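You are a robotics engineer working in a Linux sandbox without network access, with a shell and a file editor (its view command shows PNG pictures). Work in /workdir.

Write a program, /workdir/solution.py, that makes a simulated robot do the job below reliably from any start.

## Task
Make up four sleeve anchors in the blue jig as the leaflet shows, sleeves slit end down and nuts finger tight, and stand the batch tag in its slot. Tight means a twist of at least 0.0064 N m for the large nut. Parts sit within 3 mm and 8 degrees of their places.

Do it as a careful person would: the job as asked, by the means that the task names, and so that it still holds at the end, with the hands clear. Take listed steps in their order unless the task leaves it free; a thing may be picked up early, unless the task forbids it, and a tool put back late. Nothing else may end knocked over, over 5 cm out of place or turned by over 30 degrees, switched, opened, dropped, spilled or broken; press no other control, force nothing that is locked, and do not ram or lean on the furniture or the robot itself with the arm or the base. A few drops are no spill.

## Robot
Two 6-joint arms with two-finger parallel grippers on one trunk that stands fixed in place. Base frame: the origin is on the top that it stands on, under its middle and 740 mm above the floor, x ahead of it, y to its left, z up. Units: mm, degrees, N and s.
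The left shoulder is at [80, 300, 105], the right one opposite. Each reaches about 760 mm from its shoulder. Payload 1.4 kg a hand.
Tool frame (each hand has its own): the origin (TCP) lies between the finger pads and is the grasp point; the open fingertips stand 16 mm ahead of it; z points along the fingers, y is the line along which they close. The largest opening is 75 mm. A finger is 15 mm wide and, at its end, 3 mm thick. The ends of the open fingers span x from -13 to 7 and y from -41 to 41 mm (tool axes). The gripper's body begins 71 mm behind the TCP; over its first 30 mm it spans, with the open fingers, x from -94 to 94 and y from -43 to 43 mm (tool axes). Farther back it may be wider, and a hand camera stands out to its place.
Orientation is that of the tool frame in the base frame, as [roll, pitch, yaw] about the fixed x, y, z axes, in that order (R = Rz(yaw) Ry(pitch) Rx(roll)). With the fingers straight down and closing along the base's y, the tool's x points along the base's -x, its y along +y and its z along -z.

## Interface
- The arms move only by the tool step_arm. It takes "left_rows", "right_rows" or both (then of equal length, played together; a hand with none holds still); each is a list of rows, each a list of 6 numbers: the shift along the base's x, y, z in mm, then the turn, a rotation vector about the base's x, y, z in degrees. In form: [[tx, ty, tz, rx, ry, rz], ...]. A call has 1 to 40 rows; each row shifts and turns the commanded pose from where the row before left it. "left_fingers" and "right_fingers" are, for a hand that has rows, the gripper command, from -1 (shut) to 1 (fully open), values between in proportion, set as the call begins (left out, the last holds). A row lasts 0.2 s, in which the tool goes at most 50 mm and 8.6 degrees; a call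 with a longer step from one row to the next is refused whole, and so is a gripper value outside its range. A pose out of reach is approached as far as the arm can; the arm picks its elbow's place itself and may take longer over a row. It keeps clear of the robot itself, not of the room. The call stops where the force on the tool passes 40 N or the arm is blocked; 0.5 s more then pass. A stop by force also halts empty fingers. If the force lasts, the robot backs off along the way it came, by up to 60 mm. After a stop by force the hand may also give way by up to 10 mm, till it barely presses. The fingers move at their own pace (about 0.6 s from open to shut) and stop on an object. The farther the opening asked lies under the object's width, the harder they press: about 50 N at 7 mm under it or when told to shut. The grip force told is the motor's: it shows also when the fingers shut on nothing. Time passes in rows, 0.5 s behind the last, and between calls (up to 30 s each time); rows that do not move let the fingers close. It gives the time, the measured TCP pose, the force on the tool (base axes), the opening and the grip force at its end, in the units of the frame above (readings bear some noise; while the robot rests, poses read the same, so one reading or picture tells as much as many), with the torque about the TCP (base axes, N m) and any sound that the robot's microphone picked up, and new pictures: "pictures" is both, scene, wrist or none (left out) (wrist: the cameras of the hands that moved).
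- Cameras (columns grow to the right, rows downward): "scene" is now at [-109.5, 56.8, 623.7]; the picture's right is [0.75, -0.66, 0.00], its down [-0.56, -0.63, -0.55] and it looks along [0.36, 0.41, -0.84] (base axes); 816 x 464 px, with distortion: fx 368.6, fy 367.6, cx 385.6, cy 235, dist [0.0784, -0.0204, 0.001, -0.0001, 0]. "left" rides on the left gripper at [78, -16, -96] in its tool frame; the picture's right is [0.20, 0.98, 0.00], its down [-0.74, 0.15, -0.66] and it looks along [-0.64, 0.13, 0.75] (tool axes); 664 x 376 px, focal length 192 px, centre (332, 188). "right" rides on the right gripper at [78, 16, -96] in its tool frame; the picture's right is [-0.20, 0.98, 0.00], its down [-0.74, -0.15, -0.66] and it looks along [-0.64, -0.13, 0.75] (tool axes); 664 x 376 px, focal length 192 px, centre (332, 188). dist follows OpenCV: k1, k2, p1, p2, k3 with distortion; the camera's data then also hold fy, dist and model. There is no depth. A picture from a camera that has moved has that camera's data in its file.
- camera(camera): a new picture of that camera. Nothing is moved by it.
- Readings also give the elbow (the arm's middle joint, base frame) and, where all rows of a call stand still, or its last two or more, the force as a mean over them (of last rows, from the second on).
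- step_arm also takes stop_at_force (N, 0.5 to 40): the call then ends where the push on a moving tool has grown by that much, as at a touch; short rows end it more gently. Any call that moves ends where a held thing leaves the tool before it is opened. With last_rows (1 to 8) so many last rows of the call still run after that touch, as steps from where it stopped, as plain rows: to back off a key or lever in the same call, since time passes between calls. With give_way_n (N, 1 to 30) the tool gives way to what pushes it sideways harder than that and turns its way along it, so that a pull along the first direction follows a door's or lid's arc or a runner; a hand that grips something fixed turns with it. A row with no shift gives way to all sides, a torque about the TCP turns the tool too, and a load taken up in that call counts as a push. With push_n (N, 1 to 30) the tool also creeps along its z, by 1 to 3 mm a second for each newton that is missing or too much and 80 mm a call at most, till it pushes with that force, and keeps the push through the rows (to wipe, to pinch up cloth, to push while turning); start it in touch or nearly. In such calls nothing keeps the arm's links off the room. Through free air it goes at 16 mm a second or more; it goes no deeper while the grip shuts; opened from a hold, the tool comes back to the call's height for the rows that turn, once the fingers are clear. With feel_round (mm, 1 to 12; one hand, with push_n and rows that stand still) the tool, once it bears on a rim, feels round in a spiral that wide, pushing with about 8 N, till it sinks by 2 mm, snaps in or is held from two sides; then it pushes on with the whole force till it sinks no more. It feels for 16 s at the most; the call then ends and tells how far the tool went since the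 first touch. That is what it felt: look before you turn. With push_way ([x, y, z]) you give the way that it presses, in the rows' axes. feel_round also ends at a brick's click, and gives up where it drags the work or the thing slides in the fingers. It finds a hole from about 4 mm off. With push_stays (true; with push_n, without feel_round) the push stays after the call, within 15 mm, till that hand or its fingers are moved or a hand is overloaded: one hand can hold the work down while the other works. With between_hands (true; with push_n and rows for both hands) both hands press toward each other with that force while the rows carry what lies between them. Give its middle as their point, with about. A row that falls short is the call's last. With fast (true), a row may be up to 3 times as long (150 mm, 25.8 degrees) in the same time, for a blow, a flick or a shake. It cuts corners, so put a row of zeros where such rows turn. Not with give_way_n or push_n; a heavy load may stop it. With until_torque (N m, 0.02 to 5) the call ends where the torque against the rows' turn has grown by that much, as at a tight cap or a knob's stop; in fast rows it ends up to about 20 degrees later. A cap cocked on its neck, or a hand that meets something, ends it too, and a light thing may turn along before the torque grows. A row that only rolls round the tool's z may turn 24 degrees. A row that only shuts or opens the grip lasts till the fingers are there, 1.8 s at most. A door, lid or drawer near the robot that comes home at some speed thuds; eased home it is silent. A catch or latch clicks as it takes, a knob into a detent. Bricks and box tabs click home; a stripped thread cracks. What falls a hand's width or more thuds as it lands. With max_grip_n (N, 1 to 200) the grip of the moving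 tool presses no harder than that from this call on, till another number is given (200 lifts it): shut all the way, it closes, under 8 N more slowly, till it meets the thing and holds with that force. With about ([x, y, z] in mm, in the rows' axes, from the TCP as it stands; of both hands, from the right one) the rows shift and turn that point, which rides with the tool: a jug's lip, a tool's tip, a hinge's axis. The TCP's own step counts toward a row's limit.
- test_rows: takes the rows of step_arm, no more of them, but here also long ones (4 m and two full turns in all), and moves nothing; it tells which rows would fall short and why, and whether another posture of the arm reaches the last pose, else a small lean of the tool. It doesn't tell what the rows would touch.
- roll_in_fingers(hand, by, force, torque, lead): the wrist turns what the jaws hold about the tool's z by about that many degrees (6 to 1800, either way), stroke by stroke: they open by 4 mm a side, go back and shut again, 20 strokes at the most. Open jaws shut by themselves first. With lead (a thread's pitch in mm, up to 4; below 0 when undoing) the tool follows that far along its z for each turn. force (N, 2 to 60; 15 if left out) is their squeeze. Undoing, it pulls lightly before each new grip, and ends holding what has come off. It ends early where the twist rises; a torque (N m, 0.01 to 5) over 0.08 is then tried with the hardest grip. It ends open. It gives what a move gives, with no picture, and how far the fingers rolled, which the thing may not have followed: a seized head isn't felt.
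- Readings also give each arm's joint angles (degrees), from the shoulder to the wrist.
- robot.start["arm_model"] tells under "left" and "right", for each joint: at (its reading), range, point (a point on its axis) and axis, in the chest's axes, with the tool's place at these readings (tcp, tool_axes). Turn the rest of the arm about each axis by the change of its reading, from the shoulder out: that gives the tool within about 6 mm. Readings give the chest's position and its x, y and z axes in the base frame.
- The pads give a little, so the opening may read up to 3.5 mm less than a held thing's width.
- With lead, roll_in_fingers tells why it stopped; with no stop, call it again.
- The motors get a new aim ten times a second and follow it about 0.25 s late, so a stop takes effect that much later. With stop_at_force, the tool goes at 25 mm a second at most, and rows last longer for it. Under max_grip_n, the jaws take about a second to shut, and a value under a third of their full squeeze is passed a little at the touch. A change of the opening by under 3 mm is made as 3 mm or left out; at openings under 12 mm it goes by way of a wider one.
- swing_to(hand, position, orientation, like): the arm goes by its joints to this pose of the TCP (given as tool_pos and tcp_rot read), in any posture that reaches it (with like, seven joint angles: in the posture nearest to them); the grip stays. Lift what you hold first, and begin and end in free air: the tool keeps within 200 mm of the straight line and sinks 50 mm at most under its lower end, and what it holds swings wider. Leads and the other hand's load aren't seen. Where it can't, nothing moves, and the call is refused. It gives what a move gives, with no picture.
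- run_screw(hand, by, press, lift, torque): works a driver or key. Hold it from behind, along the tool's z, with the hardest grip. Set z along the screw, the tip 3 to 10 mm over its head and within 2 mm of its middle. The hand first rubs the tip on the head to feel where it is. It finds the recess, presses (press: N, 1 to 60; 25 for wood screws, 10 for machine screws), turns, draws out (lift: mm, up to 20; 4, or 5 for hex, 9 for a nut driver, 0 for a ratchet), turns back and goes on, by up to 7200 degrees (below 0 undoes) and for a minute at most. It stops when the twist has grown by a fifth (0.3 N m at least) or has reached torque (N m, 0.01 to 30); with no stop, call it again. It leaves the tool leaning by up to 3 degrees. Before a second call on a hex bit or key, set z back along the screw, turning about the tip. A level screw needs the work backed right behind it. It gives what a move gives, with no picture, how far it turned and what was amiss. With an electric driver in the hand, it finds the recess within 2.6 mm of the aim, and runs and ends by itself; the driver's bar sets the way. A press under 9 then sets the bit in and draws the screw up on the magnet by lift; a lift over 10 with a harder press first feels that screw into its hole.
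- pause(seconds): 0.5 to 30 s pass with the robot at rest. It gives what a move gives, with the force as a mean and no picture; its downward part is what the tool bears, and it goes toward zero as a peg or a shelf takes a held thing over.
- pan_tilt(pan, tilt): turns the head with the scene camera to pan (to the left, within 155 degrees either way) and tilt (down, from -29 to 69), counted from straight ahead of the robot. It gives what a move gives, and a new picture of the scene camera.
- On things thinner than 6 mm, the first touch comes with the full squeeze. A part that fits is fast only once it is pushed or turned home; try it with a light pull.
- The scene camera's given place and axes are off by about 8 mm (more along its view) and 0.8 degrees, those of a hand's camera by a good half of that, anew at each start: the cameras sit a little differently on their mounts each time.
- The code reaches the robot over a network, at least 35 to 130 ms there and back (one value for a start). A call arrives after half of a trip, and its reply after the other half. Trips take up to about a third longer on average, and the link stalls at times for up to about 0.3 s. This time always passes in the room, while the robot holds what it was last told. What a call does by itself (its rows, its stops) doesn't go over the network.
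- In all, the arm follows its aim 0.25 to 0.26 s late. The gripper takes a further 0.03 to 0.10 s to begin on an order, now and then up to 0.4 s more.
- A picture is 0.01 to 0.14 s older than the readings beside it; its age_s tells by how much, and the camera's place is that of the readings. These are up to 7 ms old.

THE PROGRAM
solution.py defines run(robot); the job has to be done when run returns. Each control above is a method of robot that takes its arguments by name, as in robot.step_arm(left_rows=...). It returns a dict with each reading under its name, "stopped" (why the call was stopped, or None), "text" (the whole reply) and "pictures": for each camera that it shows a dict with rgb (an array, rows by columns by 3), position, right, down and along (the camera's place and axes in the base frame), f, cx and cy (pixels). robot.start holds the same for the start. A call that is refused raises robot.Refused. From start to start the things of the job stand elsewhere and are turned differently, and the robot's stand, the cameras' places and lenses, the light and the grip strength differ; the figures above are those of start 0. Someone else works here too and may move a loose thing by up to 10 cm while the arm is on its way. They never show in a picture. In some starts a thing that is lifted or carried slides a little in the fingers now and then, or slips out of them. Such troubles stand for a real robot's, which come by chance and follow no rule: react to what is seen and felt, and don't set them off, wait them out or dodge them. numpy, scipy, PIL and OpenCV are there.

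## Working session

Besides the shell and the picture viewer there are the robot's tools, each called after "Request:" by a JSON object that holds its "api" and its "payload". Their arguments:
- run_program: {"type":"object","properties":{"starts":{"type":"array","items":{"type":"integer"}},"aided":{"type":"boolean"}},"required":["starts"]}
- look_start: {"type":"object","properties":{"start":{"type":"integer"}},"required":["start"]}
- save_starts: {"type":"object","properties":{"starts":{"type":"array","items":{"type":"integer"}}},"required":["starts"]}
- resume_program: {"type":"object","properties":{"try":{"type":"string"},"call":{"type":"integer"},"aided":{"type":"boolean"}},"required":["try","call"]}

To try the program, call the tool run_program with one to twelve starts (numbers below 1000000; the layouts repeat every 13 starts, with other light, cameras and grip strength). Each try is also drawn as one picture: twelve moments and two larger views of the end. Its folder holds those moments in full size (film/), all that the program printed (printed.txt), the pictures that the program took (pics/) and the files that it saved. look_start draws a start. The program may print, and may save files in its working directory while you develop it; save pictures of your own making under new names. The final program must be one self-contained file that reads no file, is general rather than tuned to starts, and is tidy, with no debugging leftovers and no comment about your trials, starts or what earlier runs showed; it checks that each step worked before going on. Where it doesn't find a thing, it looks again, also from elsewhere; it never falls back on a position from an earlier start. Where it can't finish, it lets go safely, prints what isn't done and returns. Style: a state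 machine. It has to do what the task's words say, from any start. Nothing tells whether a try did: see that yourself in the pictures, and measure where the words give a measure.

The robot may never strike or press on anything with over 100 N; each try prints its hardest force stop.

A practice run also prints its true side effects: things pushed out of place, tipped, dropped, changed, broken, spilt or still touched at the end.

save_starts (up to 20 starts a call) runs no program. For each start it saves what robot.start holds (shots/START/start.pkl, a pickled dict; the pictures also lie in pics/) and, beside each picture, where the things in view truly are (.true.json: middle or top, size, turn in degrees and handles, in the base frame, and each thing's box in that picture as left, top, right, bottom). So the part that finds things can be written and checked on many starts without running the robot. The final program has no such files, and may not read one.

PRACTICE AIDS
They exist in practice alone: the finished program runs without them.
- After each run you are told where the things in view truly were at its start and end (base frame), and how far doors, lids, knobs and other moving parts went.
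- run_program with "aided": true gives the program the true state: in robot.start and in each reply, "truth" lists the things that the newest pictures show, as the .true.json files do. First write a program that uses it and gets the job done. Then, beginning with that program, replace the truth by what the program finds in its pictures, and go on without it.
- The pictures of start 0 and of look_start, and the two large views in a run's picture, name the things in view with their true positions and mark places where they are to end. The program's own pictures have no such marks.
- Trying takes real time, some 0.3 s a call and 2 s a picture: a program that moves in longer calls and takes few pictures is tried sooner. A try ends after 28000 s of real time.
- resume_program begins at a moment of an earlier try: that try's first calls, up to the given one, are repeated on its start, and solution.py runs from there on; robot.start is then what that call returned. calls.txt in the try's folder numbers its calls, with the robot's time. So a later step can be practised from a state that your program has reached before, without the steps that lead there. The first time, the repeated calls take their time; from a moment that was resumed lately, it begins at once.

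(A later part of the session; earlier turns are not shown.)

View /workdir/tmp/a.png

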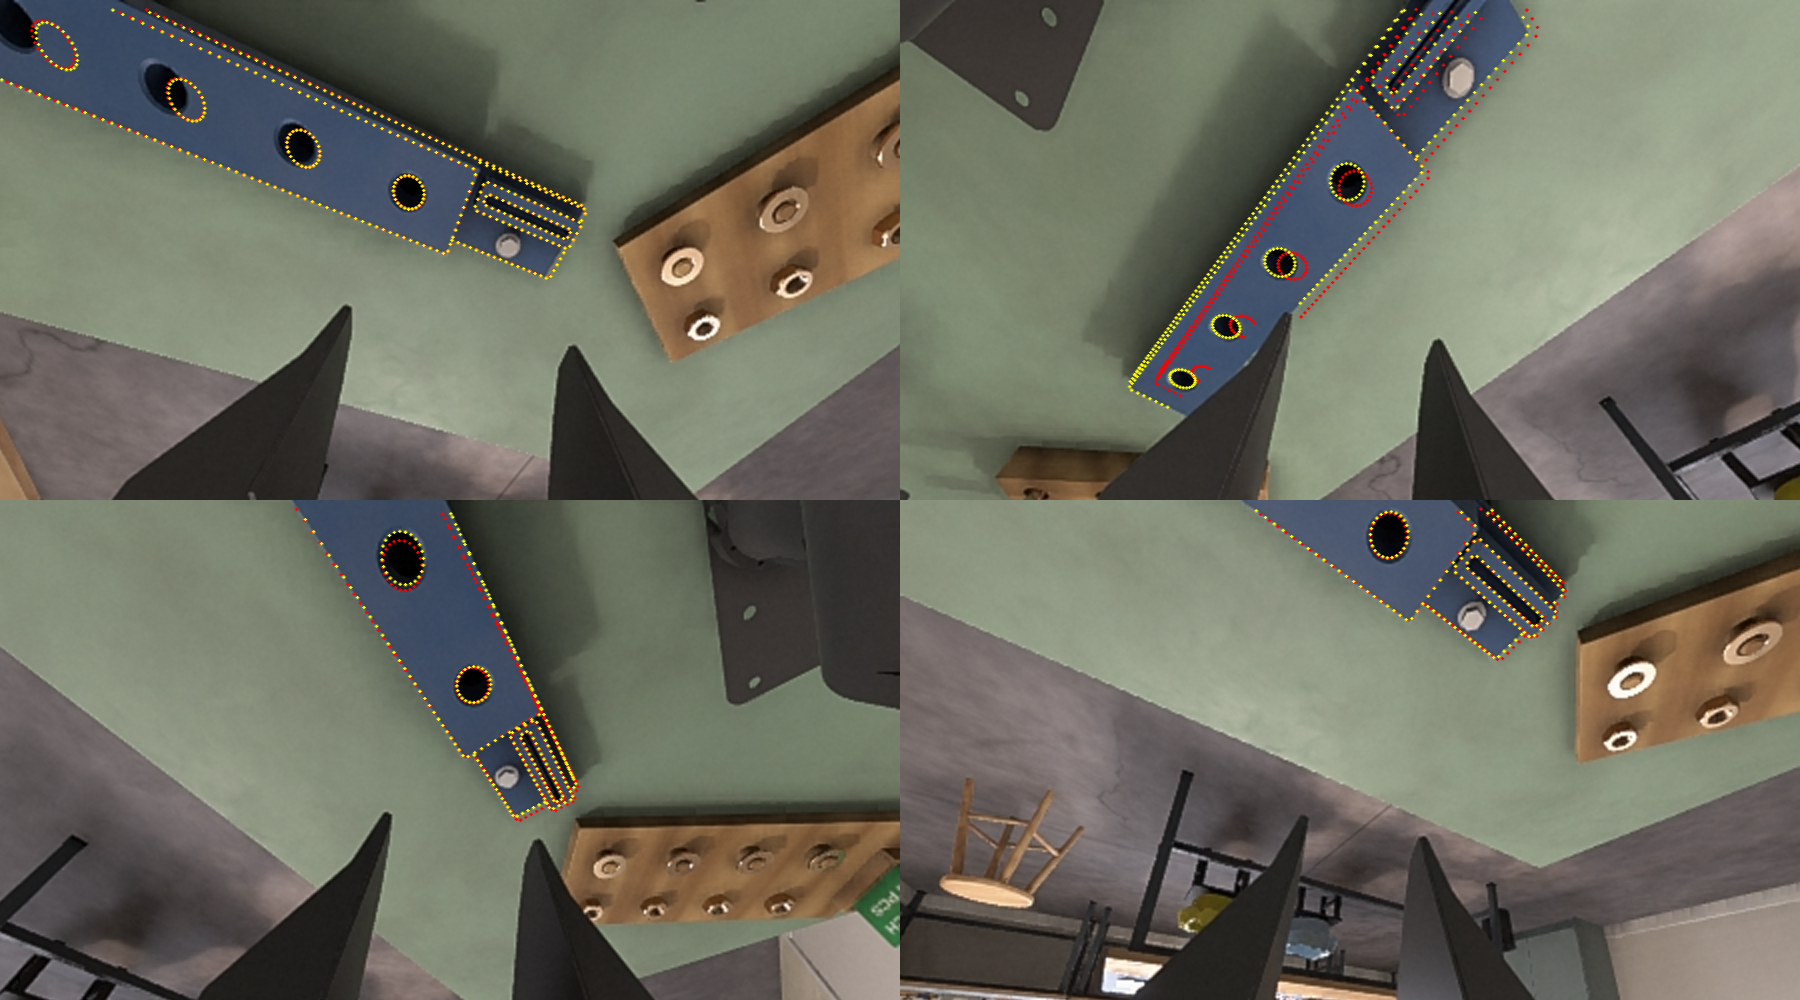

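```bash
cd /workdir; ls; ls src dev runs; wc -l src/*; cat mk.sh; cat src/a_geo.py src/b_vis.py
```

```text
__pycache__
dev
kin.py
mk.sh
pics
runs
shots
solution.py
src
start0
tmp
dev:
an2.py
ba.py
base0.py
dry.py
e1.py
e2.py
e3.py
e4.py
hook.py
lib.py
off.py
sheet.py
sum.sh
t1.py
t10.py
t11.py
t12.py
t13.py
t14.py
t15.py
t16.py
t17.py
t18.py
t19.py
t2.py
t20.py
t21.py
t22.py
t23.py
t24.py
t3.py
t4.py
t5.py
t6.py
t7.py
view.py
vis0.py
x0.py
x1.py
x2.py
x3.py
x4.py
x5.py
x6.py

runs:
002_start1
003_start0
004_start1
005_start1
006_start1
007_start0
007_start11
007_start3
007_start6
007_start9
008_start4
009_start0
010_start1
011_start1
012_start1
013_start1
014_start1
015_start1
016_start1
017_start0
018_start2
019_start3
019_start4
019_start5
019_start6
019_start7
019_start8

src:
a_geo.py
b_vis.py
c_arm.py
d_world.py
e_parts.py
f_hand.py
g_eye.py
h_job.py
   53 src/a_geo.py
  296 src/b_vis.py
   95 src/c_arm.py
  143 src/d_world.py
   71 src/e_parts.py
  192 src/f_hand.py
   74 src/g_eye.py
  333 src/h_job.py
 1257 total
#!/bin/bash
cd /workdir
if [ -z "$1" ]; then cat src/[a-y]_*.py dev/hook.py > solution.py; else cat src/[a-y]_*.py dev/hook.py dev/$1.py > solution.py; fi
python3 -m py_compile solution.py
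from collections import namedtuple
from copy import copy

import cv2
import numpy as np
from numpy.linalg import inv, norm


# ---------------------------------------------------------------- rigid motions

def pose(x=0.0, y=0.0, z=0.0, rx=0.0, ry=0.0, rz=0.0):
    """4 x 4 matrix from a shift (mm) and a rotation vector (degrees)."""
    T = np.eye(4)
    T[:3, :3] = cv2.Rodrigues(np.radians([rx, ry, rz]))[0]
    T[:3, 3] = x, y, z
    return T


def turn_of(R):
    """Rotation vector (degrees) of a rotation by less than half a turn."""
    v = np.array([R[2, 1] - R[1, 2], R[0, 2] - R[2, 0], R[1, 0] - R[0, 1]]) / 2
    angle = np.arctan2(norm(v), (np.trace(R[:3, :3]) - 1) / 2)
    return np.degrees(v * angle / max(norm(v), 1e-12))


def six(T):
    return np.r_[T[:3, 3], turn_of(T)]


def frame(axes, origin):
    u, _, vt = np.linalg.svd(np.array(axes, float).T)
    T = pose(*origin)
    T[:3, :3] = u @ vt
    return T


def apply(T, points):
    return np.asarray(points, float) @ T[:3, :3].T + T[:3, 3]


def heading(v):
    return np.degrees(np.arctan2(v[1], v[0]))


def wrap(angle, period=360):
    return (angle + period / 2) % period - period / 2


def hand_pose(point, yaw=0.0, lean=0.0):
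    """Fingers down at a point, leaning outward towards the heading yaw."""
    return pose(*point, rz=yaw) @ pose(ry=180 - lean)


# ---------------------------------------------------------------- shapes

def line(a, b, count):
    a, b = np.asarray(a, float), np.asarray(b, float)
    along = (np.arange(count)[:, None] + 0.5) / count
    return a + (b - a) * along, np.tile((b - a) / norm(b - a), (count, 1))


def circle(x, y, z, radius, count=20):
    a = np.arange(count) * 2 * np.pi / count
    return (np.c_[x + radius * np.cos(a), y + radius * np.sin(a), np.full(count, z)],
            np.c_[-np.sin(a), np.cos(a), np.zeros(count)])


class Marks:
    """Edges that lie on a surface and hide nothing."""

    def __init__(self, *edges):
        self.fixed = list(edges)
        self.corners = np.zeros((0, 3))

    def edges(self, eye):
        return self.fixed

    def hides(self, eye, points):
        return np.zeros(len(points), bool)

    def balls(self):
        return np.zeros((0, 4))


class Finger(Marks):
    """One jaw (side +1 or -1) in the tool frame."""

    def __init__(self, side, width):
        def at(x, y, z):
            return [x, side * (width / 2 + y), z]

        tip, knee, root = at(7, 2.8, 16), at(7, 7.6, -10.9), at(7.4, 18.6, -38)
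        edges = [line(tip, knee, 10), line(knee, root, 12), line(at(7, 0.4, 16), at(7, 2.4, 16), 2)]
        if side > 0 or width > 42:
            edges.append(line(at(-6, 0, 15), at(-41.3, 1.6, -25), 16))
        super().__init__(*edges)
        self.corners = np.array([at(7, 0, 16), tip, knee, root, at(-5, 0, 16), at(-5, 2.8, 16),
                                 at(7, 0, -60), at(8, 27, -60), at(-50, 2, -35), at(-50, 2, -60)])


class Box:
    def __init__(self, low, high):
        self.low, self.high = np.array(low, float), np.array(high, float)
        self.corners = np.array([[x, y, z] for x in (low[0], high[0]) for y in (low[1], high[1])
                                 for z in (low[2], high[2])], float)
        counts = np.maximum(2, (self.high - self.low) // 4).astype(int)
        self.fixed = [line(self.corners[i], self.corners[i + bit], count)
                      for bit, count in zip((4, 2), counts) for i in range(8)
                      if not i & bit and (i & 1 or low[2] == 0)]

    def edges(self, eye):
        return self.fixed

    def hides(self, eye, points):
        ray = points - eye + 1e-9
        a, b = (self.low + 0.2 - eye) / ray, (self.high - 0.2 - eye) / ray
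        enter, leave = np.minimum(a, b).max(1), np.maximum(a, b).min(1)
        return (enter < leave) & (enter < 1) & (leave > 0)

    def distance(self, points):
        beyond = np.maximum(self.low - points, points - self.high)
        return norm(np.maximum(beyond, 0), axis=1) + np.minimum(beyond.max(1), 0)

    def balls(self):
        """Its top, as rows of x, y, z and a radius."""
        x, y = np.meshgrid(*(np.linspace(a, b, int((b - a) / 12) + 2) for a, b in zip(self.low[:2], self.high)))
        return np.c_[x.ravel(), y.ravel(), np.full(x.size, self.high[2]), np.zeros(x.size)]


class Screen(Box):
    """A box that hides things but is not looked for."""

    def edges(self, eye):
        return []


class Rod:
    """An upright cylinder, wider at its foot by flare; only the edges named in show are looked for."""

    def __init__(self, x, y, radius, bottom, top, show="top sides", flare=0.0):
        self.middle, self.radius, self.bottom, self.top = np.array([x, y], float), radius, bottom, top
        self.show, self.flare = show, flare
        self.corners = np.vstack([circle(x, y, z, radius)[0] for z in (bottom, top)])

    def edges(self, eye):
        found = [circle(*self.middle, z, self.radius)
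                 for z, name in ((self.top, "top"), (self.bottom, "bottom")) if name in self.show]
        view = eye[:2] - self.middle
        for side in (1, -1) if "sides" in self.show else ():
            a = np.arctan2(view[1], view[0]) + side * np.arccos(min(1, self.radius / norm(view)))
            low, high = self.middle + np.outer([self.radius + self.flare, self.radius], [np.cos(a), np.sin(a)])
            found.append(line([*low, self.bottom], [*high, self.top], int((self.top - self.bottom) / 3) + 1))
        return found

    def hides(self, eye, points):
        ray, start = points - eye + 1e-9, eye[:2] - self.middle
        a, b = (ray[:, :2] ** 2).sum(1), ray[:, :2] @ start
        root = np.sqrt(np.maximum(b * b - a * (start @ start - (self.radius - 0.2) ** 2), 0))
        low, high = (self.bottom - eye[2]) / ray[:, 2], (self.top - 0.2 - eye[2]) / ray[:, 2]
        enter = np.maximum((-b - root) / a, np.minimum(low, high))
        leave = np.minimum((-b + root) / a, np.maximum(low, high))
        return (enter < leave) & (enter < 1) & (leave > 0)

    def distance(self, points):
        beyond = np.c_[norm(points[:, :2] - self.middle, axis=1) - self.radius,
                       np.maximum(self.bottom - points[:, 2], points[:, 2] - self.top)]
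        return norm(np.maximum(beyond, 0), axis=1) + np.minimum(beyond.max(1), 0)

    def balls(self):
        """Its rim and its shaft, as rows of x, y, z and a radius."""
        shaft = [[*self.middle, z, self.radius] for z in np.arange(self.top - self.radius, self.bottom, -10)]
        return np.vstack([np.c_[circle(*self.middle, self.top, self.radius, 6)[0], np.zeros(6)], *shaft])


class Hexagon(Rod):
    """A nut's body, with two flats facing along yaw + 90 degrees."""

    def __init__(self, x, y, flats, bottom, top, yaw):
        super().__init__(x, y, flats / 2, bottom, top)
        a = np.radians(yaw + 60 * np.arange(7))
        low, high = (np.c_[x + flats / 3 ** 0.5 * np.cos(a), y + flats / 3 ** 0.5 * np.sin(a), np.full(7, z)]
                     for z in (bottom + 0.5, top - 0.5))
        self.corners = np.vstack([low, high])
        self.fixed = [line(a, b, 4) for k in range(6)
                      for a, b in ((low[k], low[k + 1]), (high[k], high[k + 1]), (low[k], high[k]))]

    def edges(self, eye):
        return self.fixed


# ---------------------------------------------------------------- pictures

Fit = namedtuple("Fit", "pose hessian gradient score count")


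class Picture:
    """An undistorted picture, with a map for each colour that is looked for."""

    def __init__(self, shot):
        self.f, self.centre = shot["f"], np.array([shot["cx"], shot["cy"]]) - 0.5
        self.given = frame([shot["right"], shot["down"], shot["along"]], shot["position"])
        self.rgb = shot["rgb"]
        if shot.get("dist") is not None:
            lens = np.array([[self.f, 0, self.centre[0]], [0, self.f, self.centre[1]], [0, 0, 1]])
            self.rgb = cv2.undistort(self.rgb, lens, np.array(shot["dist"], float))
        self.smooth = cv2.GaussianBlur(self.rgb.astype(np.float32), (0, 0), 0.6)
        red, green, blue = np.log(self.smooth + 6).transpose(2, 0, 1)
        hue = green - (red + blue) / 2
        table = hue > np.percentile(hue, 85)
        self.green = hue - np.median(hue[table])
        self.warm = red - blue - np.median((red - blue)[table])
        self.light = green - np.median(green[table])
        self.maps = {"wood": np.clip((self.warm - 0.2) / 0.3, 0, 1),
                     "blue": np.clip((-self.warm - 0.2) / 0.3, 0, 1),
                     "dark": np.clip((-self.light - 0.3) / 0.4, 0, 1) * np.clip((0.55 - abs(self.warm)) / 0.2, 0, 1)}
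        self.clear = np.ones(self.warm.shape, np.float32)

    def project(self, points):
        return self.f * points[..., :2] / np.maximum(points[..., 2:], 1) + self.centre

    def sample(self, image, uv, border=cv2.BORDER_REPLICATE):
        uv = uv.astype(np.float32)
        return cv2.remap(image, uv[..., 0], uv[..., 1], cv2.INTER_LINEAR, borderMode=border)

    def silhouette(self, shapes, T):
        mask = np.zeros(self.warm.shape, np.uint8)
        for shape in shapes:
            corners = apply(T, shape.corners)
            corners = corners[corners[:, 2] > 5]
            if len(corners) > 2:
                cv2.fillConvexPoly(mask, cv2.convexHull(np.int32(self.project(corners) * 16)), 1, shift=4)
        return mask.astype(np.float32)

    def cover(self, shapes, T, margin):
        """Rule out the pixels that these shapes take up."""
        self.clear = self.clear * (1 - cv2.dilate(self.silhouette(shapes, T), np.ones((2 * margin + 1,) * 2)))

    def only_green(self):
        """This picture with all ruled out that is not next to a strong green."""
        other = copy(self)
        other.clear = cv2.dilate(np.float32(self.green > 0.15), np.ones((5, 5)))
        return other

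    def visible(self, shapes, T):
        """Edge points in view: on the model, in the picture, their normals and their shape."""
        eye = inv(T)[:3, 3]
        edges = [(x, d, np.full(len(x), k)) for k, shape in enumerate(shapes) for x, d in shape.edges(eye)]
        X, along, owner = map(np.concatenate, zip(*edges))
        seen = apply(T, X)
        uv = self.project(seen)
        size = np.array(self.warm.shape[::-1])
        keep = (seen[:, 2] > 20) & (uv > 4).all(1) & (uv < size - 5).all(1)
        keep &= self.sample(self.clear, uv[:, None])[:, 0] > 0.9
        raised = X + np.array([[0, 0, 2.5 * isinstance(shape, Marks)] for shape in shapes])[owner]
        for shape in shapes:
            keep &= ~shape.hides(eye, raised)
        along = self.project(apply(T, X + 0.1 * along)) - uv
        along /= norm(along, axis=1, keepdims=True) + 1e-12
        return X[keep], uv[keep], along[keep, ::-1] * [1, -1], owner[keep]

    def profiles(self, image, uv, normal, reach, step):
        offsets = np.arange(-reach, reach + 0.01, step)
        across = offsets[None, :, None] * normal[:, None]
        along = normal[:, ::-1] * [1, -1]
        return offsets, sum(self.sample(image, (uv + k * along)[:, None] + across) for k in (-1, 0, 1)) / 3

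    @staticmethod
    def peak(offsets, strength, spread):
        inner = strength[:, 1:-1]
        tops = (inner >= strength[:, :-2]) & (inner > strength[:, 2:])
        k = np.argmax(np.where(tops, inner * np.exp(-0.5 * (offsets[1:-1] / spread) ** 2), -1), 1) + 1
        a, b, c = (strength[np.arange(len(k)), k + i] for i in (-1, 0, 1))
        shift = np.clip(0.5 * (a - c) / np.minimum(a - 2 * b + c, -1e-9), -1, 1)
        return offsets[k] + shift * (offsets[1] - offsets[0]), b * tops.any(1)

    def match_outline(self, shapes, T, reach, colour):
        """Coarse: where the thing's colour ends, across its outline."""
        X, uv, normal, _ = self.visible(shapes, T)
        if len(X):
            inner, outer = self.sample(self.silhouette(shapes, T), np.stack([uv - 2 * normal, uv + 2 * normal], 1)).T
            rim = abs(inner - outer) > 0.8
            X, uv, normal = X[rim], uv[rim], (normal * np.sign(inner - outer)[:, None])[rim]
        if not len(X):
            return X, uv, normal, np.zeros(0)
        offsets, values = self.profiles(self.maps[colour], uv, normal, reach + 3, 1.0)
        total = np.cumsum(values, 1)
        shift, strength = self.peak(offsets[3:-3] + 0.5, (2 * total[:, 3:-3] - total[:, :-6] - total[:, 6:]) / 3, reach)
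        uv = uv + normal * shift[:, None]
        return X, uv, normal, (strength > 0.4) * self.sample(self.clear, (uv + 2 * normal)[:, None])[:, 0]

    def match_edges(self, shapes, T, reach):
        """Fine: the nearest edge. Where a block meets its shadow only the hue counts."""
        X, uv, normal, owner = self.visible(shapes, T)
        if not len(X):
            return X, uv, normal, np.zeros(0)
        offsets, values = self.profiles(self.smooth, uv, normal, reach + 1, 0.5)
        strength, weight = norm(values[:, 2:] - values[:, :-2], axis=2), np.ones(len(X))
        height = np.array([shape.high[2] if isinstance(shape, Box) else 0 for shape in shapes])[owner]
        foot = (X[:, 2] == 0) & (height > 0)
        if foot.any():
            hue = self.profiles(self.warm, uv[foot], normal[foot], reach + 1, 0.5)[1]
            strength[foot] = 60 * abs(hue[:, 2:] - hue[:, :-2])
            tops = self.project(apply(T, np.c_[X[foot, :2], height[foot]]))
            weight[foot] = 0.5 * (abs(((tops - uv[foot]) * normal[foot]).sum(1)) > 4)
        shift, strength = self.peak(offsets[1:-1], strength, 0.6 * reach)
        return X, uv + normal * shift[:, None], normal, weight * np.clip((strength - 4) / 12, 0, 1)

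    def fit(self, shapes, guess, spread, colour=None, coarse=(), fine=(3, 2.5, 2, 2)):
        """Pose of the shapes in the camera's frame, from a guess and its covariance."""
        T, prior = guess, inv(spread)
        for stage, reach in enumerate((*coarse, *fine)):
            X, hit, normal, weight = (self.match_outline(shapes, T, reach, colour) if stage < len(coarse)
                                      else self.match_edges(shapes, T, reach))
            scale, step = reach / 3, np.zeros(6)
            for _ in range(4):
                T = T @ pose(*step)
                seen = apply(T, X)
                miss = ((self.project(seen) - hit) * normal).sum(1)
                slope = np.c_[normal, -(normal * seen[:, :2]).sum(1) / seen[:, 2]] * self.f / seen[:, 2:] @ T[:3, :3]
                J = np.c_[slope, np.radians(np.cross(X, slope))]
                trust = weight / (1 + (miss / scale) ** 2) ** 2 / (2 * scale) ** 2
                hessian, gradient = J.T @ (J * trust[:, None]), J.T @ (trust * miss)
                step = -np.linalg.solve(hessian + prior, gradient + prior @ six(inv(guess) @ T))
        score = (weight * np.exp(-0.5 * (miss / 0.6) ** 2)).sum() / max(len(X), 1)
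        return Fit(T, hessian, gradient, score, len(X))

    def search(self, camera, block, colour, count=3):
        """Likely places (x, y, yaw) of a block of that colour, from a map of the table."""
        cell, half = 5, 36
        x, y = np.meshgrid(np.arange(-150, 700, cell), np.arange(-350, 950, cell))
        seen = apply(inv(camera), np.dstack([x, y, np.full(x.shape, 0.7 * block.high[2])]))
        uv = self.project(seen)
        known = self.sample(self.clear, uv, cv2.BORDER_CONSTANT) * (seen[..., 2] > 20)
        match = np.float32((2 * self.sample(self.maps[colour], uv) - 1) * known)
        u, v = np.meshgrid(*[np.arange(-half, half + 1) * cell] * 2)
        scores = []
        for yaw in np.radians(np.arange(0, 180, 6)):
            outside = np.maximum(abs(u * np.cos(yaw) + v * np.sin(yaw)) - block.high[0],
                                 abs(v * np.cos(yaw) - u * np.sin(yaw)) - block.high[1])
            kernel = np.float32((outside < 0) - 0.6 * ((outside > 10) & (outside < 35)))
            scores.append(cv2.filter2D(match, -1, kernel, borderType=cv2.BORDER_CONSTANT) / (outside < 0).sum())
        best, turn, places = np.max(scores, 0), 6 * np.argmax(scores, 0), []
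        while len(places) < count and best.max() > 0.6:
            k = np.unravel_index(best.argmax(), best.shape)
            places.append((x[k], y[k], turn[k]))
            best[np.hypot(x - x[k], y - y[k]) < 60] = 0
        return places
```

```bash
cd /workdir; cat src/c_arm.py src/d_world.py
```

```text
# ---------------------------------------------------------------- the arm

JOINTS = [0, 1, 3, 4, 5, 6]
FRICTION = 0.28        # degrees by which a moving joint trails its command


class Chain:
    """Kinematics of the left arm as its readings give it."""

    def __init__(self, start):
        model, chest = start["arm_model"]["left"], np.array(start["chest position"])
        self.rest = np.array(model["at"])[JOINTS]
        self.low, self.high = np.array(model["range"])[JOINTS].T
        self.low[5], self.high[5] = self.low[5] + 6, self.high[5] - 6
        self.points = np.array(model["point"])[JOINTS] + chest
        self.axes = np.array(model["axis"])[JOINTS]
        self.axes /= norm(self.axes, axis=1, keepdims=True)
        self.tool = frame(model["tool_axes"], model["tcp"] + chest)
        self.foot = self.points[0, :2]

    def links(self, q):
        T, links = np.eye(4), []
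        for point, axis, angle in zip(self.points, self.axes, q - self.rest):
            T = T @ pose(*point, *axis * angle) @ pose(*-point)
            links.append(T)
        return np.array(links)

    def forward(self, q):
        return self.links(q)[-1] @ self.tool

    def inverse(self, goal, q):
        """Joint angles near q for a pose, or None where there are none."""
        for _ in range(25):
            links = self.links(q)
            T = links[-1] @ self.tool
            miss = np.r_[goal[:3, 3] - T[:3, 3], turn_of(goal @ inv(T))]
            if norm(miss) < 1e-3:
                return q
            axes = np.einsum("kij,kj->ki", links[:, :3, :3], self.axes)
            points = np.einsum("kij,kj->ki", links[:, :3, :3], self.points) + links[:, :3, 3]
            step = np.linalg.lstsq(np.c_[np.radians(np.cross(axes, T[:3, 3] - points)), axes].T, miss, rcond=None)[0]
            q = q + step * min(1, 25 / abs(step).max())
        return None

    def margin(self, q):
        return -np.inf if q is None else min((q - self.low).min(), (self.high - q).min())


class Arm:
    """Moves the left arm through joint angles, making up for its sag and friction."""

    def __init__(self, robot):
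        self.robot, self.chain = robot, Chain(robot.start)
        self.sag, self.drag = np.zeros(6), np.zeros(6)
        self.read(robot.start)
        self.command = self.q

    def read(self, reply):
        roll, pitch, yaw = reply["left_tcp_rot"]
        self.reply, self.width, self.force = reply, reply["left_gripper_width"], np.array(reply["left_ft_force"])
        self.reading = pose(*reply["left_tool_pos"], rz=yaw) @ pose(ry=pitch) @ pose(rx=roll)
        self.q = self.chain.inverse(self.reading, np.array(reply["left_joint angles"])[JOINTS])

    def rows(self, commands):
        poses = [self.chain.forward(q) for q in (self.command, *commands)]
        return [np.r_[b[:3, 3] - a[:3, 3], turn_of(b @ inv(a))].tolist() for a, b in zip(poses, poses[1:])]

    def follow(self, path, free=True, rest=1, **options):
        """Run through a list of joint angles, one a row; free says that nothing is touched."""
        before, last, drag, commands = self.q, self.q, self.drag, []
        for q in path:
            way = FRICTION * np.sign(q - last)
            drag = way + (drag - way) * np.exp(-abs(q - last) / 0.15)
            commands.append(np.clip(q + self.sag + drag, self.chain.low + 0.3, self.chain.high - 0.3))
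            last = q
        self.read(self.robot.step_arm(left_rows=self.rows(commands) + [[0] * 6] * rest, **options))
        self.command = commands[-1] if commands else self.command
        if self.reply["stopped"] or "reach" in self.reply["text"]:
            self.command, self.drag = self.q + self.sag, np.zeros(6)
            return False
        lag = self.command - self.q
        if free and norm(self.force) < 6:
            moved = 1 - np.exp(-(np.minimum(abs(self.q - before), 3) / 0.6) ** 2)
            self.sag = self.sag + 0.6 * moved * (lag - drag - self.sag)
            self.sag = np.clip(self.sag, lag - 1.3 * FRICTION, lag + 1.3 * FRICTION)
        self.drag = np.clip(lag - self.sag, -1.3 * FRICTION, 1.3 * FRICTION)
        return True

    def between(self, start, goal):
        """Rows of joint angles in which every joint turns evenly."""
        travel = norm(self.chain.forward(goal)[:3, 3] - self.chain.forward(start)[:3, 3])
        count = int(np.clip(max(abs(goal - start).sum() / 6.5, travel / 25), 1, 37)) + 1
        return list(np.linspace(start, goal, count + 1)[1:])


# ---------------------------------------------------------------- the world

HOLES = (-84, -28, 28, 84)
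PEGS = (-62, -6, 50, 106)
SLOT = np.array([[-13.1, 124, 24.1], [-7.1, 124, 24.1], [-7.1, 177.1, 24.1], [-13.1, 177.1, 24.1]])
BLOCKS = {
    "jig": [Box([-23.5, -114, 0], [23.5, 114, 35.2]), Box([-23.5, -138.1, 0], [23.5, -113, 8.7]),
            Box([-23.5, 113, 0], [23.5, 184.5, 8.7]), Box([-18.5, 120.3, 8.7], [-2.5, 180.9, 24.1]),
            Marks(*(line(SLOT[k - 1], SLOT[k], (14, 2)[k % 2]) for k in range(4))),
            Marks(*(circle(0, y, 33.9, 8.26, 24) for y in HOLES))],
    "rack": [Box([-108, -52, 0], [108, 52, 34]),
             Marks(*(circle(x, y, 34, 9, 16) for x in HOLES for y in (30, -30)))],
    "board": [Box([-132, -56, 0], [132, 56, 14])]}
COLOURS = {"jig": "blue", "rack": "wood", "board": "wood"}


class World:
    """One Kalman filter for the arm's errors, the camera's mount and the three blocks."""

    BASE, BEND, OFFSET, MOUNT, PLAY = slice(0, 3), slice(3, 8), slice(8, 11), slice(11, 17), slice(17, 23)
    PLACES = {"jig": slice(23, 26), "rack": slice(26, 29), "board": slice(29, 32)}
    PLAY_SPREAD = np.array([0.6, 0.6, 0.6, 0.2, 0.2, 0.2])

    def __init__(self, arm):
        self.arm = arm
        self.given_mount = inv(arm.reading) @ Picture(arm.reply["pictures"]["left"]).given
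        self.x = np.zeros(32)
        self.P = np.diag(np.r_[8, 1.5, 1.5, [2.2] * 5, 1, 1, 4, [5] * 3, [0.45] * 3, self.PLAY_SPREAD, [1] * 9] ** 2)
        self.found, self.seen_from = set(), arm.reading

    def ends(self, x):
        """What lies before and behind the read chain, and the errors of its joints."""
        z, roll, pitch = x[self.BASE]
        foot = self.arm.chain.foot
        return (pose(*foot, z, roll, pitch) @ pose(*-foot), np.r_[0, x[self.BEND]],
                pose(*x[self.OFFSET]) @ pose(*x[self.PLAY]))

    def tool(self, x=None, q=None):
        base, bend, tip = self.ends(self.x if x is None else x)
        return base @ self.arm.chain.forward((self.arm.q if q is None else q) + bend) @ tip

    def joints(self, tool, near):
        """The joint readings at which the tool truly has that pose."""
        base, bend, tip = self.ends(self.x)
        q = self.arm.chain.inverse(inv(base) @ tool @ inv(tip), near + bend)
        return None if q is None else q - bend

    def mount(self, x=None):
        return self.given_mount @ pose(*(self.x if x is None else x)[self.MOUNT])

    def camera(self, x=None):
        return self.tool(x) @ self.mount(x)

    def place(self, name, x=None):
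        px, py, yaw = (self.x if x is None else x)[self.PLACES[name]]
        return pose(px, py, rz=yaw)

    def view(self, name, x):
        """Pose of a block, or of the hand, in the camera's frame."""
        return inv(self.mount(x)) if name == "hand" else inv(self.camera(x)) @ self.place(name, x)

    def linear(self, name, x):
        T = self.view(name, x)
        back = inv(T)
        return T, np.array([six(back @ self.view(name, x + 1e-3 * d)) for d in np.eye(len(x))]).T / 1e-3

    def moved(self):
        """Let the filter forget what a move of the arm may have changed."""
        step = six(inv(self.seen_from) @ self.arm.reading)
        keep = 0.9 * np.exp(-(norm(step[:3]) + 3 * norm(step[3:])) / 60)
        scale, noise = np.ones(len(self.x)), np.zeros(len(self.x))
        scale[self.PLAY], noise[self.PLAY] = keep, (1 - keep ** 2) * self.PLAY_SPREAD ** 2
        noise[self.PLACES["rack"]] = noise[self.PLACES["board"]] = 0.3, 0.3, 0.05
        self.x, self.P = self.x * scale, self.P * np.outer(scale, scale) + np.diag(noise)
        self.seen_from = self.arm.reading

    def loosened(self, name, place):
        """State and covariance with a block put down anew at a rough place."""
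        x, P, part = self.x.copy(), self.P.copy(), self.PLACES[name]
        x[part], P[part], P[:, part] = place, 0, 0
        P[part, part] = np.diag([30, 30, 12]) ** 2
        return x, P

    def measure(self, picture, name, shapes, x, P, coarse):
        T, J = self.linear(name, x)
        return picture.fit(shapes, T, J @ P @ J.T + 1e-3 * np.eye(6), COLOURS.get(name, "dark"), coarse)

    def absorb(self, name, fit):
        prior, start = inv(self.P), self.x
        for _ in range(2):
            T, J = self.linear(name, self.x)
            pull = J.T @ (fit.gradient + fit.hessian @ six(inv(fit.pose) @ T)) + prior @ (self.x - start)
            self.P = inv(prior + J.T @ fit.hessian @ J)
            self.x = self.x - self.P @ pull

    def fingers(self):
        return [Finger(side, self.arm.width) for side in (1, -1)]

    def see_fingers(self, picture):
        """Correct the camera's mount from the outline of the empty fingers."""
        fits = [self.measure(picture, "hand", self.fingers(), self.x, self.P, ())]
        if "hand" not in self.found:
            for shift in np.vstack([np.eye(3), -np.eye(3), np.zeros(3)]) * 8:
                x = self.x.copy()
                x[self.MOUNT][:3] += shift
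                fits += [self.measure(picture, "hand", self.fingers(), x, self.P, coarse)
                         for coarse in ((20, 14, 9, 6, 4), (10, 6, 4))]
        fit = max(fits, key=lambda f: f.score)
        if fit.score > 0.78:
            self.found.add("hand")
            self.absorb("hand", fit._replace(hessian=fit.hessian / 2, gradient=fit.gradient / 2))
        return fit

    def track(self, picture, name, shapes):
        """Correct the estimate from a block that is about where it was last seen."""
        fit = self.measure(picture, name, shapes, self.x, self.P, ())
        if fit.count < 60:
            return fit
        if fit.score < 0.55:
            fit = max(fit, self.measure(picture, name, shapes, self.x, self.P, (14, 9, 6, 4)), key=lambda f: f.score)
        if fit.score > 0.42:
            self.absorb(name, fit)
        return fit

    def find(self, picture, name, shapes, least):
        """Look for a block anywhere on the table; a place counts if it scores better than least."""
        options = []
        for px, py, yaw in picture.search(self.camera(), shapes[0], COLOURS[name]):
            for flip in (0, 180):
                if name in self.found and abs(wrap(yaw + flip - self.x[self.PLACES[name]][2])) > 90:
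                    continue
                x, P = self.loosened(name, (px, py, yaw + flip))
                fit = self.measure(picture, name, shapes, x, P, (24, 16, 10, 6, 4))
                options.append((fit.score * min(1, fit.count / 200), fit, x, P))
        score, fit, x, P = max(options, key=lambda option: option[0], default=(0, None, None, None))
        if score <= least:
            return None
        self.x, self.P = x, P
        self.found.add(name)
        self.absorb(name, fit)
        return fit
```

```bash
cd /workdir; cat src/e_parts.py src/f_hand.py
```

```text
# ---------------------------------------------------------------- the parts

# Heights are in mm. foot: in the holder; grip: of the TCP over the part's foot; lift: where the foot
# is clear of the holder; mouth: where it meets the jig or the bolt; seat: where it ends.
Kind = namedtuple("Kind", "name holder spots foot grip opening widths leans lift mouth seat bulk outline")

BOLT = Kind("bolt", "rack", [(u, 30) for u in HOLES], 8, 68, 30, (8.5, 13), (20, 24, 28, 32), 112, 35, 8,
            Rod(0, 0, 7, 0, 100, ""),
            [Rod(0, 0, 7.5, 0, 1.5, "bottom"), Rod(0, 0, 5.4, 1.5, 18, "sides", 2.2),
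             Rod(0, 0, 5.4, 18, 54.5, "sides"), Rod(0, 0, 6, 54.5, 98.5, "sides bottom"),
             Marks(circle(0, 0, 100, 4.2))])
SLEEVE = Kind("sleeve", "rack", [(u, -30) for u in HOLES], 8, 46, 31, (13, 17), (20, 24, 28, 32), 70, 108, 19,
              Rod(0, 0, 8, 0, 76, ""),
              [Rod(0, 0, 7.9, 0, 76, "top sides bottom"), Marks(circle(0, 0, 76, 6.6))])
WASHER = Kind("washer", "board", [(u, -28) for u in PEGS], 23, 9, 37, (19, 25), (8, 12, 16, 20), 50, 108, 95,
              Rod(0, 0, 12, 0, 2.5, ""),
              [Rod(0, 0, 11.9, 0, 2.4, "top bottom"), Marks(circle(0, 0, 2.4, 6.6))])
NUT = Kind("nut", "board", [(u, 28) for u in PEGS], 14, 17.5, 35, (16.5, 22.5), (0, 4, 8, 12, 16), 45, 108, 97.5,
           Rod(0, 0, 10.8, 0, 10, ""),
           [Hexagon(0, 0, 18.8, 0, 10, 0), Marks(circle(0, 0, 10, 6.3))])
TAG = Kind("tag", "board", [(-120, 0)], 14, 44, 30, (-1, 4), (0, 4, 8, 12), 50, 24, 9,
           Box([-25, -1, 0], [25, 1, 56]),
           [Marks(line([-25, -1, 0], [25, -1, 0], 16), line([-25, 1, 56], [25, 1, 56], 16),
                  line([-25, 1, 0], [-25, 1, 56], 18), line([25, -1, 0], [25, -1, 56], 18))])
STACK = (BOLT, SLEEVE, WASHER, NUT)


def spread_about(height, shift, turn):
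    """Covariance of a part's foot when it may shift, and turn about a point at that height."""
    lever = np.eye(6)
    lever[0, 4], lever[1, 3] = -np.radians(height), np.radians(height)
    return lever @ np.diag(np.r_[shift, turn] ** 2) @ lever.T


def worth(fit):
    """Edge points that were found, less those that were missed."""
    return fit.count * (fit.score - 0.35)


def best_fit(picture, shapes, guesses, spread):
    """Try every guess roughly, then refine the likeliest few."""
    rough = sorted(guesses, key=lambda guess: -worth(picture.fit(shapes, guess, spread, fine=(2.5,))))
    return max((picture.fit(shapes, guess, spread) for guess in rough[:4]), key=worth)


class Stock:
    """Where each part is: in its holder, or on one of the jig's places."""

    def __init__(self):
        self.kept = {kind.name: list(kind.spots) for kind in (*STACK, TAG)}
        self.fitted = {kind.name: [] for kind in (*STACK, TAG)}

    def standing(self, block):
        """The parts that stand in a block, each as (kind, x, y, height of its foot)."""
        if block == "jig":
            return [(kind, x, y, kind.seat) for kind in (*STACK, TAG) for x, y in self.fitted[kind.name]]
        return [(kind, x, y, kind.foot) for kind in (*STACK, TAG) if kind.holder == block
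                for x, y in self.kept[kind.name]]

    def shapes(self, block):
        """A block with the parts in it. Those in the jig only hide what lies behind them."""
        shapes = list(BLOCKS[block])
        for kind, x, y, z in self.standing(block):
            if kind is TAG:
                shapes.append(Screen([x - 2, y - 26, z], [x + 2, y + 26, z + 56]))
            elif block == "jig":
                shapes.append(Rod(x, y, kind.bulk.radius + 1, z, z + kind.bulk.top, ""))
            elif kind is not NUT:
                radius, show = {"bolt": (6, "top sides"), "sleeve": (8, "top sides"), "washer": (12, "top")}[kind.name]
                shapes.append(Rod(x, y, radius, max(z, BLOCKS[block][0].high[2]), z + kind.bulk.top - (kind is BOLT), show))
        return shapes


# ---------------------------------------------------------------- the hand

HOUSING = [Box([-55, -45, -130], [30, 45, -66]), Box([30, -44, -130], [96, 12, -76])]
# A jaw in slices from its tip: how far back it reaches, its thickness, and from and to which z.
JAW = ((-13, 4, 4, 16), (-27, 8, -11, 4), (-42, 13, -25, -11), (-50, 19, -40, -25), (-50, 23, -52, -40),
       (-50, 27, -66, -52))


class Stopped(Exception):
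    """A move did not get to its end."""


class Dropped(Exception):
    """The part has left the fingers."""


class Hand:
    """Takes the tool to true poses, clear of the things on the table."""

    def __init__(self, arm, world, stock):
        self.arm, self.world, self.stock, self.foot = arm, world, stock, arm.chain.foot
        self.kind = None                               # what is held
        self.taken = self.held = np.eye(4)             # its pose in the tool frame, at first and now

    def bearing(self, point):
        return heading(point[:2] - self.foot)

    def polar(self, radius, bearing, z, lean=0, turn=0):
        a = np.radians(bearing)
        return hand_pose([*(self.foot + radius * np.array([np.cos(a), np.sin(a)])), z], bearing + turn, lean)

    def joints(self, T, margin=1.5):
        """Joint angles for a pose, or None where it is out of reach."""
        bearing = self.bearing(T[:3, 3])
        q = self.world.joints(T, np.array([-bearing, 10, 100, 60, 90, wrap(heading(-T[:2, 0]) - bearing)]))
        return q if self.arm.chain.margin(q) > margin else None

    def highest(self, T, wish):
        """That pose raised by as much of wish as the arm reaches."""
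        return next((pose(z=z) @ T for z in np.arange(wish, 0, -6) if self.joints(pose(z=z) @ T, 2.5) is not None), T)

    def drawn_in(self, T, radius):
        """That pose, no farther from the arm's foot than radius."""
        out = T[:2, 3] - self.foot
        return pose(*out * min(0, radius / norm(out) - 1)) @ T

    def obstacles(self):
        balls = [np.zeros((0, 4))]
        for name in self.world.found & set(BLOCKS):
            own = np.vstack([shape.balls() for shape in self.stock.shapes(name)])
            balls.append(np.c_[apply(self.world.place(name), own[:, :3]), own[:, 3]])
        return np.vstack(balls)

    def clearance(self, T, balls, width, tips=True):
        """Least distance of the hand and its load from the obstacles and the table."""
        boxes = HOUSING + [Box([back, min(a, b), z0], [8, max(a, b), z1])
                           for back, thick, z0, z1 in JAW[0 if tips else 2:]
                           for a, b in np.outer([1, -1], [width / 2, width / 2 + thick])]
        solids = [(box, T) for box in boxes] + ([(self.kind.bulk, T @ self.held)] if self.kind else [])
        balls = balls[norm(balls[:, :2] - T[:2, 3], axis=1) < 170]
        return min(min((solid.distance(apply(inv(X), balls[:, :3])) - balls[:, 3]).min(initial=99),
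                       apply(X, solid.corners)[:, 2].min()) for solid, X in solids)

    def follow(self, path, look=False, **options):
        if any(q is None for q in path):
            raise Stopped("out of reach")
        if look:
            options.update(pictures="wrist", rest=max(2, options.get("rest", 0)))
        done = self.arm.follow(path, **options)
        note('      .', self.arm.robot.n, self.world.tool()[:3, 3], 'F', self.arm.force, 'w', self.arm.width, self.arm.reply['stopped'] or '', [l for l in self.arm.reply['text'].split('\n') if 'reach' in l or 'sound' in l] or '')  # dev
        if self.kind and ("left the" in (self.arm.reply["stopped"] or "") or self.arm.width < self.kind.widths[0] - 3):
            raise Dropped
        if not done:
            raise Stopped(self.arm.reply["stopped"] or "out of reach")

    def slide(self, T, step=12, **options):
        """Go to a pose in a straight line."""
        now, q, path = self.world.tool(), self.arm.q, []
        shift, turn = T[:3, 3] - now[:3, 3], turn_of(T @ inv(now))
        count = int(min(37, max(norm(shift) / step, norm(turn) / 5) + 1))
        for share in np.arange(1, count + 1) / count:
            X = pose(0, 0, 0, *turn * share) @ now
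            X[:3, 3] = now[:3, 3] + shift * share
            path.append(self.world.joints(X, q))
            q = q if path[-1] is None else path[-1]
        self.follow(path, **options)

    def settle(self, T, point=(0, 0, 0), within=0.45, tries=4):
        """Nudge the tool until a point of it is where that pose puts it."""
        for _ in range(tries):
            miss = apply(self.world.tool(), point) - apply(T, point)
            if norm(miss[:2]) < within and abs(miss[2]) < 1.2 or norm(self.arm.force) > 6:
                return
            self.slide(T, rest=0)

    def travel(self, T, **options):
        """Swing to a pose, by the first of a few routes that is clear."""
        goal = self.joints(T, 0.5)
        if goal is None:
            raise Stopped("out of reach")
        rise, fall = (self.joints(self.highest(self.drawn_in(X, 280), max(0, 190 - X[2, 3])), 0.5)
                      for X in (self.world.tool(), T))
        balls, best = self.obstacles(), (-np.inf, None)
        for route in ([goal], [fall, goal], [rise, goal], [rise, fall, goal]):
            if all(q is not None for q in route):
                legs = [self.arm.between(a, b) for a, b in zip([self.arm.q, *route], route)]
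                gap = min(self.clearance(self.world.tool(q=q), balls, self.arm.width) for leg in legs for q in leg)
                if gap > best[0] + 1:
                    best = gap, legs
                if gap > 12:
                    break
        note('    travel legs', len(best[1]), 'gap', best[0])  # dev
        for leg in best[1][:-1]:
            self.follow(leg, rest=0)
        self.follow(best[1][-1], **options)

    def spin(self, points, yaws, lean=0, step=18, **options):
        """Turn the tool about the upright, from one point and yaw to another."""
        count = int(np.ceil(abs(yaws[1] - yaws[0]) / step)) + 1
        path = [self.joints(hand_pose(point, yaw, lean), 0.3)
                for point, yaw in zip(np.linspace(*points, count), np.linspace(*yaws, count))]
        self.follow(path[1:], free=False, fast=True, **options)

    def twist(self, count):
        """Mean of some readings of the torque about the upright."""
        total = 0.0
        for _ in range(count):
            self.arm.follow([], free=False)
            total += self.arm.reply["left_wrist_torque"][2]
        return total / count

    def set_fingers(self, width, rest=3, **options):
        self.follow([], free=False, rest=rest, left_fingers=width / 37.5 - 1, **options)

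    def part(self):
        """Pose of the held part."""
        return self.world.tool() @ self.held

    def carrying(self, part):
        """The tool's pose that gives the held part this one."""
        return part @ inv(self.held)


class Winder:
    """Turns a nut down by half turns. The aim at either end of a stroke is corrected by its last miss."""

    PITCH, GRIP, OPENING = 1.75, 20.5, 28

    def __init__(self, hand, axis, height):
        self.hand, self.axis, self.height = hand, axis, height
        self.yaws, self.bias = hand.bearing(axis) + np.array([90, -90]), np.zeros((2, 3))

    def point(self):
        return np.r_[self.axis, self.height + self.GRIP]

    def miss(self):
        return self.hand.world.tool()[:3, 3] - self.point()

    def begin(self):
        """Come down on the nut from above."""
        hand, above = self.hand, np.r_[self.axis, 134]
        hand.slide(hand_pose(above, heading(-hand.world.tool()[:2, 0])), left_fingers=self.OPENING / 37.5 - 1, rest=0)
        hand.spin((above, above), (heading(-hand.world.tool()[:2, 0]) + 1, self.yaws[0]))
        hand.slide(hand_pose(self.point(), self.yaws[0]), step=6)
        hand.settle(hand_pose(self.point(), self.yaws[0]), within=0.6, tries=2)

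    def turn(self, press, squeeze):
        """Shut the fingers and turn, aiming lower than the nut by press."""
        start, self.height = self.point(), max(NUT.seat, self.height - self.PITCH / 2)
        self.hand.set_fingers(0, rest=1, max_grip_n=squeeze)
        if self.hand.arm.width < NUT.widths[0]:
            self.hand.set_fingers(self.OPENING)
            raise Stopped("no nut between the fingers")
        self.hand.spin(self.bias + [start, self.point()] - [0, 0, press], self.yaws)
        note('    stroke', self.height, self.miss(), self.bias.ravel(), self.hand.arm.force, self.hand.arm.reply['left_wrist_torque'], self.hand.arm.width)  # dev

    def ease(self):
        self.hand.slide(hand_pose(self.point() + self.bias[1], self.yaws[1]), free=False, rest=0)

    def let_go(self):
        self.hand.set_fingers(self.OPENING, rest=1)
        self.bias[1, :2] -= 0.6 * self.miss()[:2]

    def turn_back(self):
        self.hand.spin(self.bias[::-1] + self.point(), self.yaws[::-1], step=24)
        note('    back', self.miss())  # dev
        self.bias[0] -= 0.7 * self.miss()
        self.bias[1, 2] = self.bias[0, 2]
```

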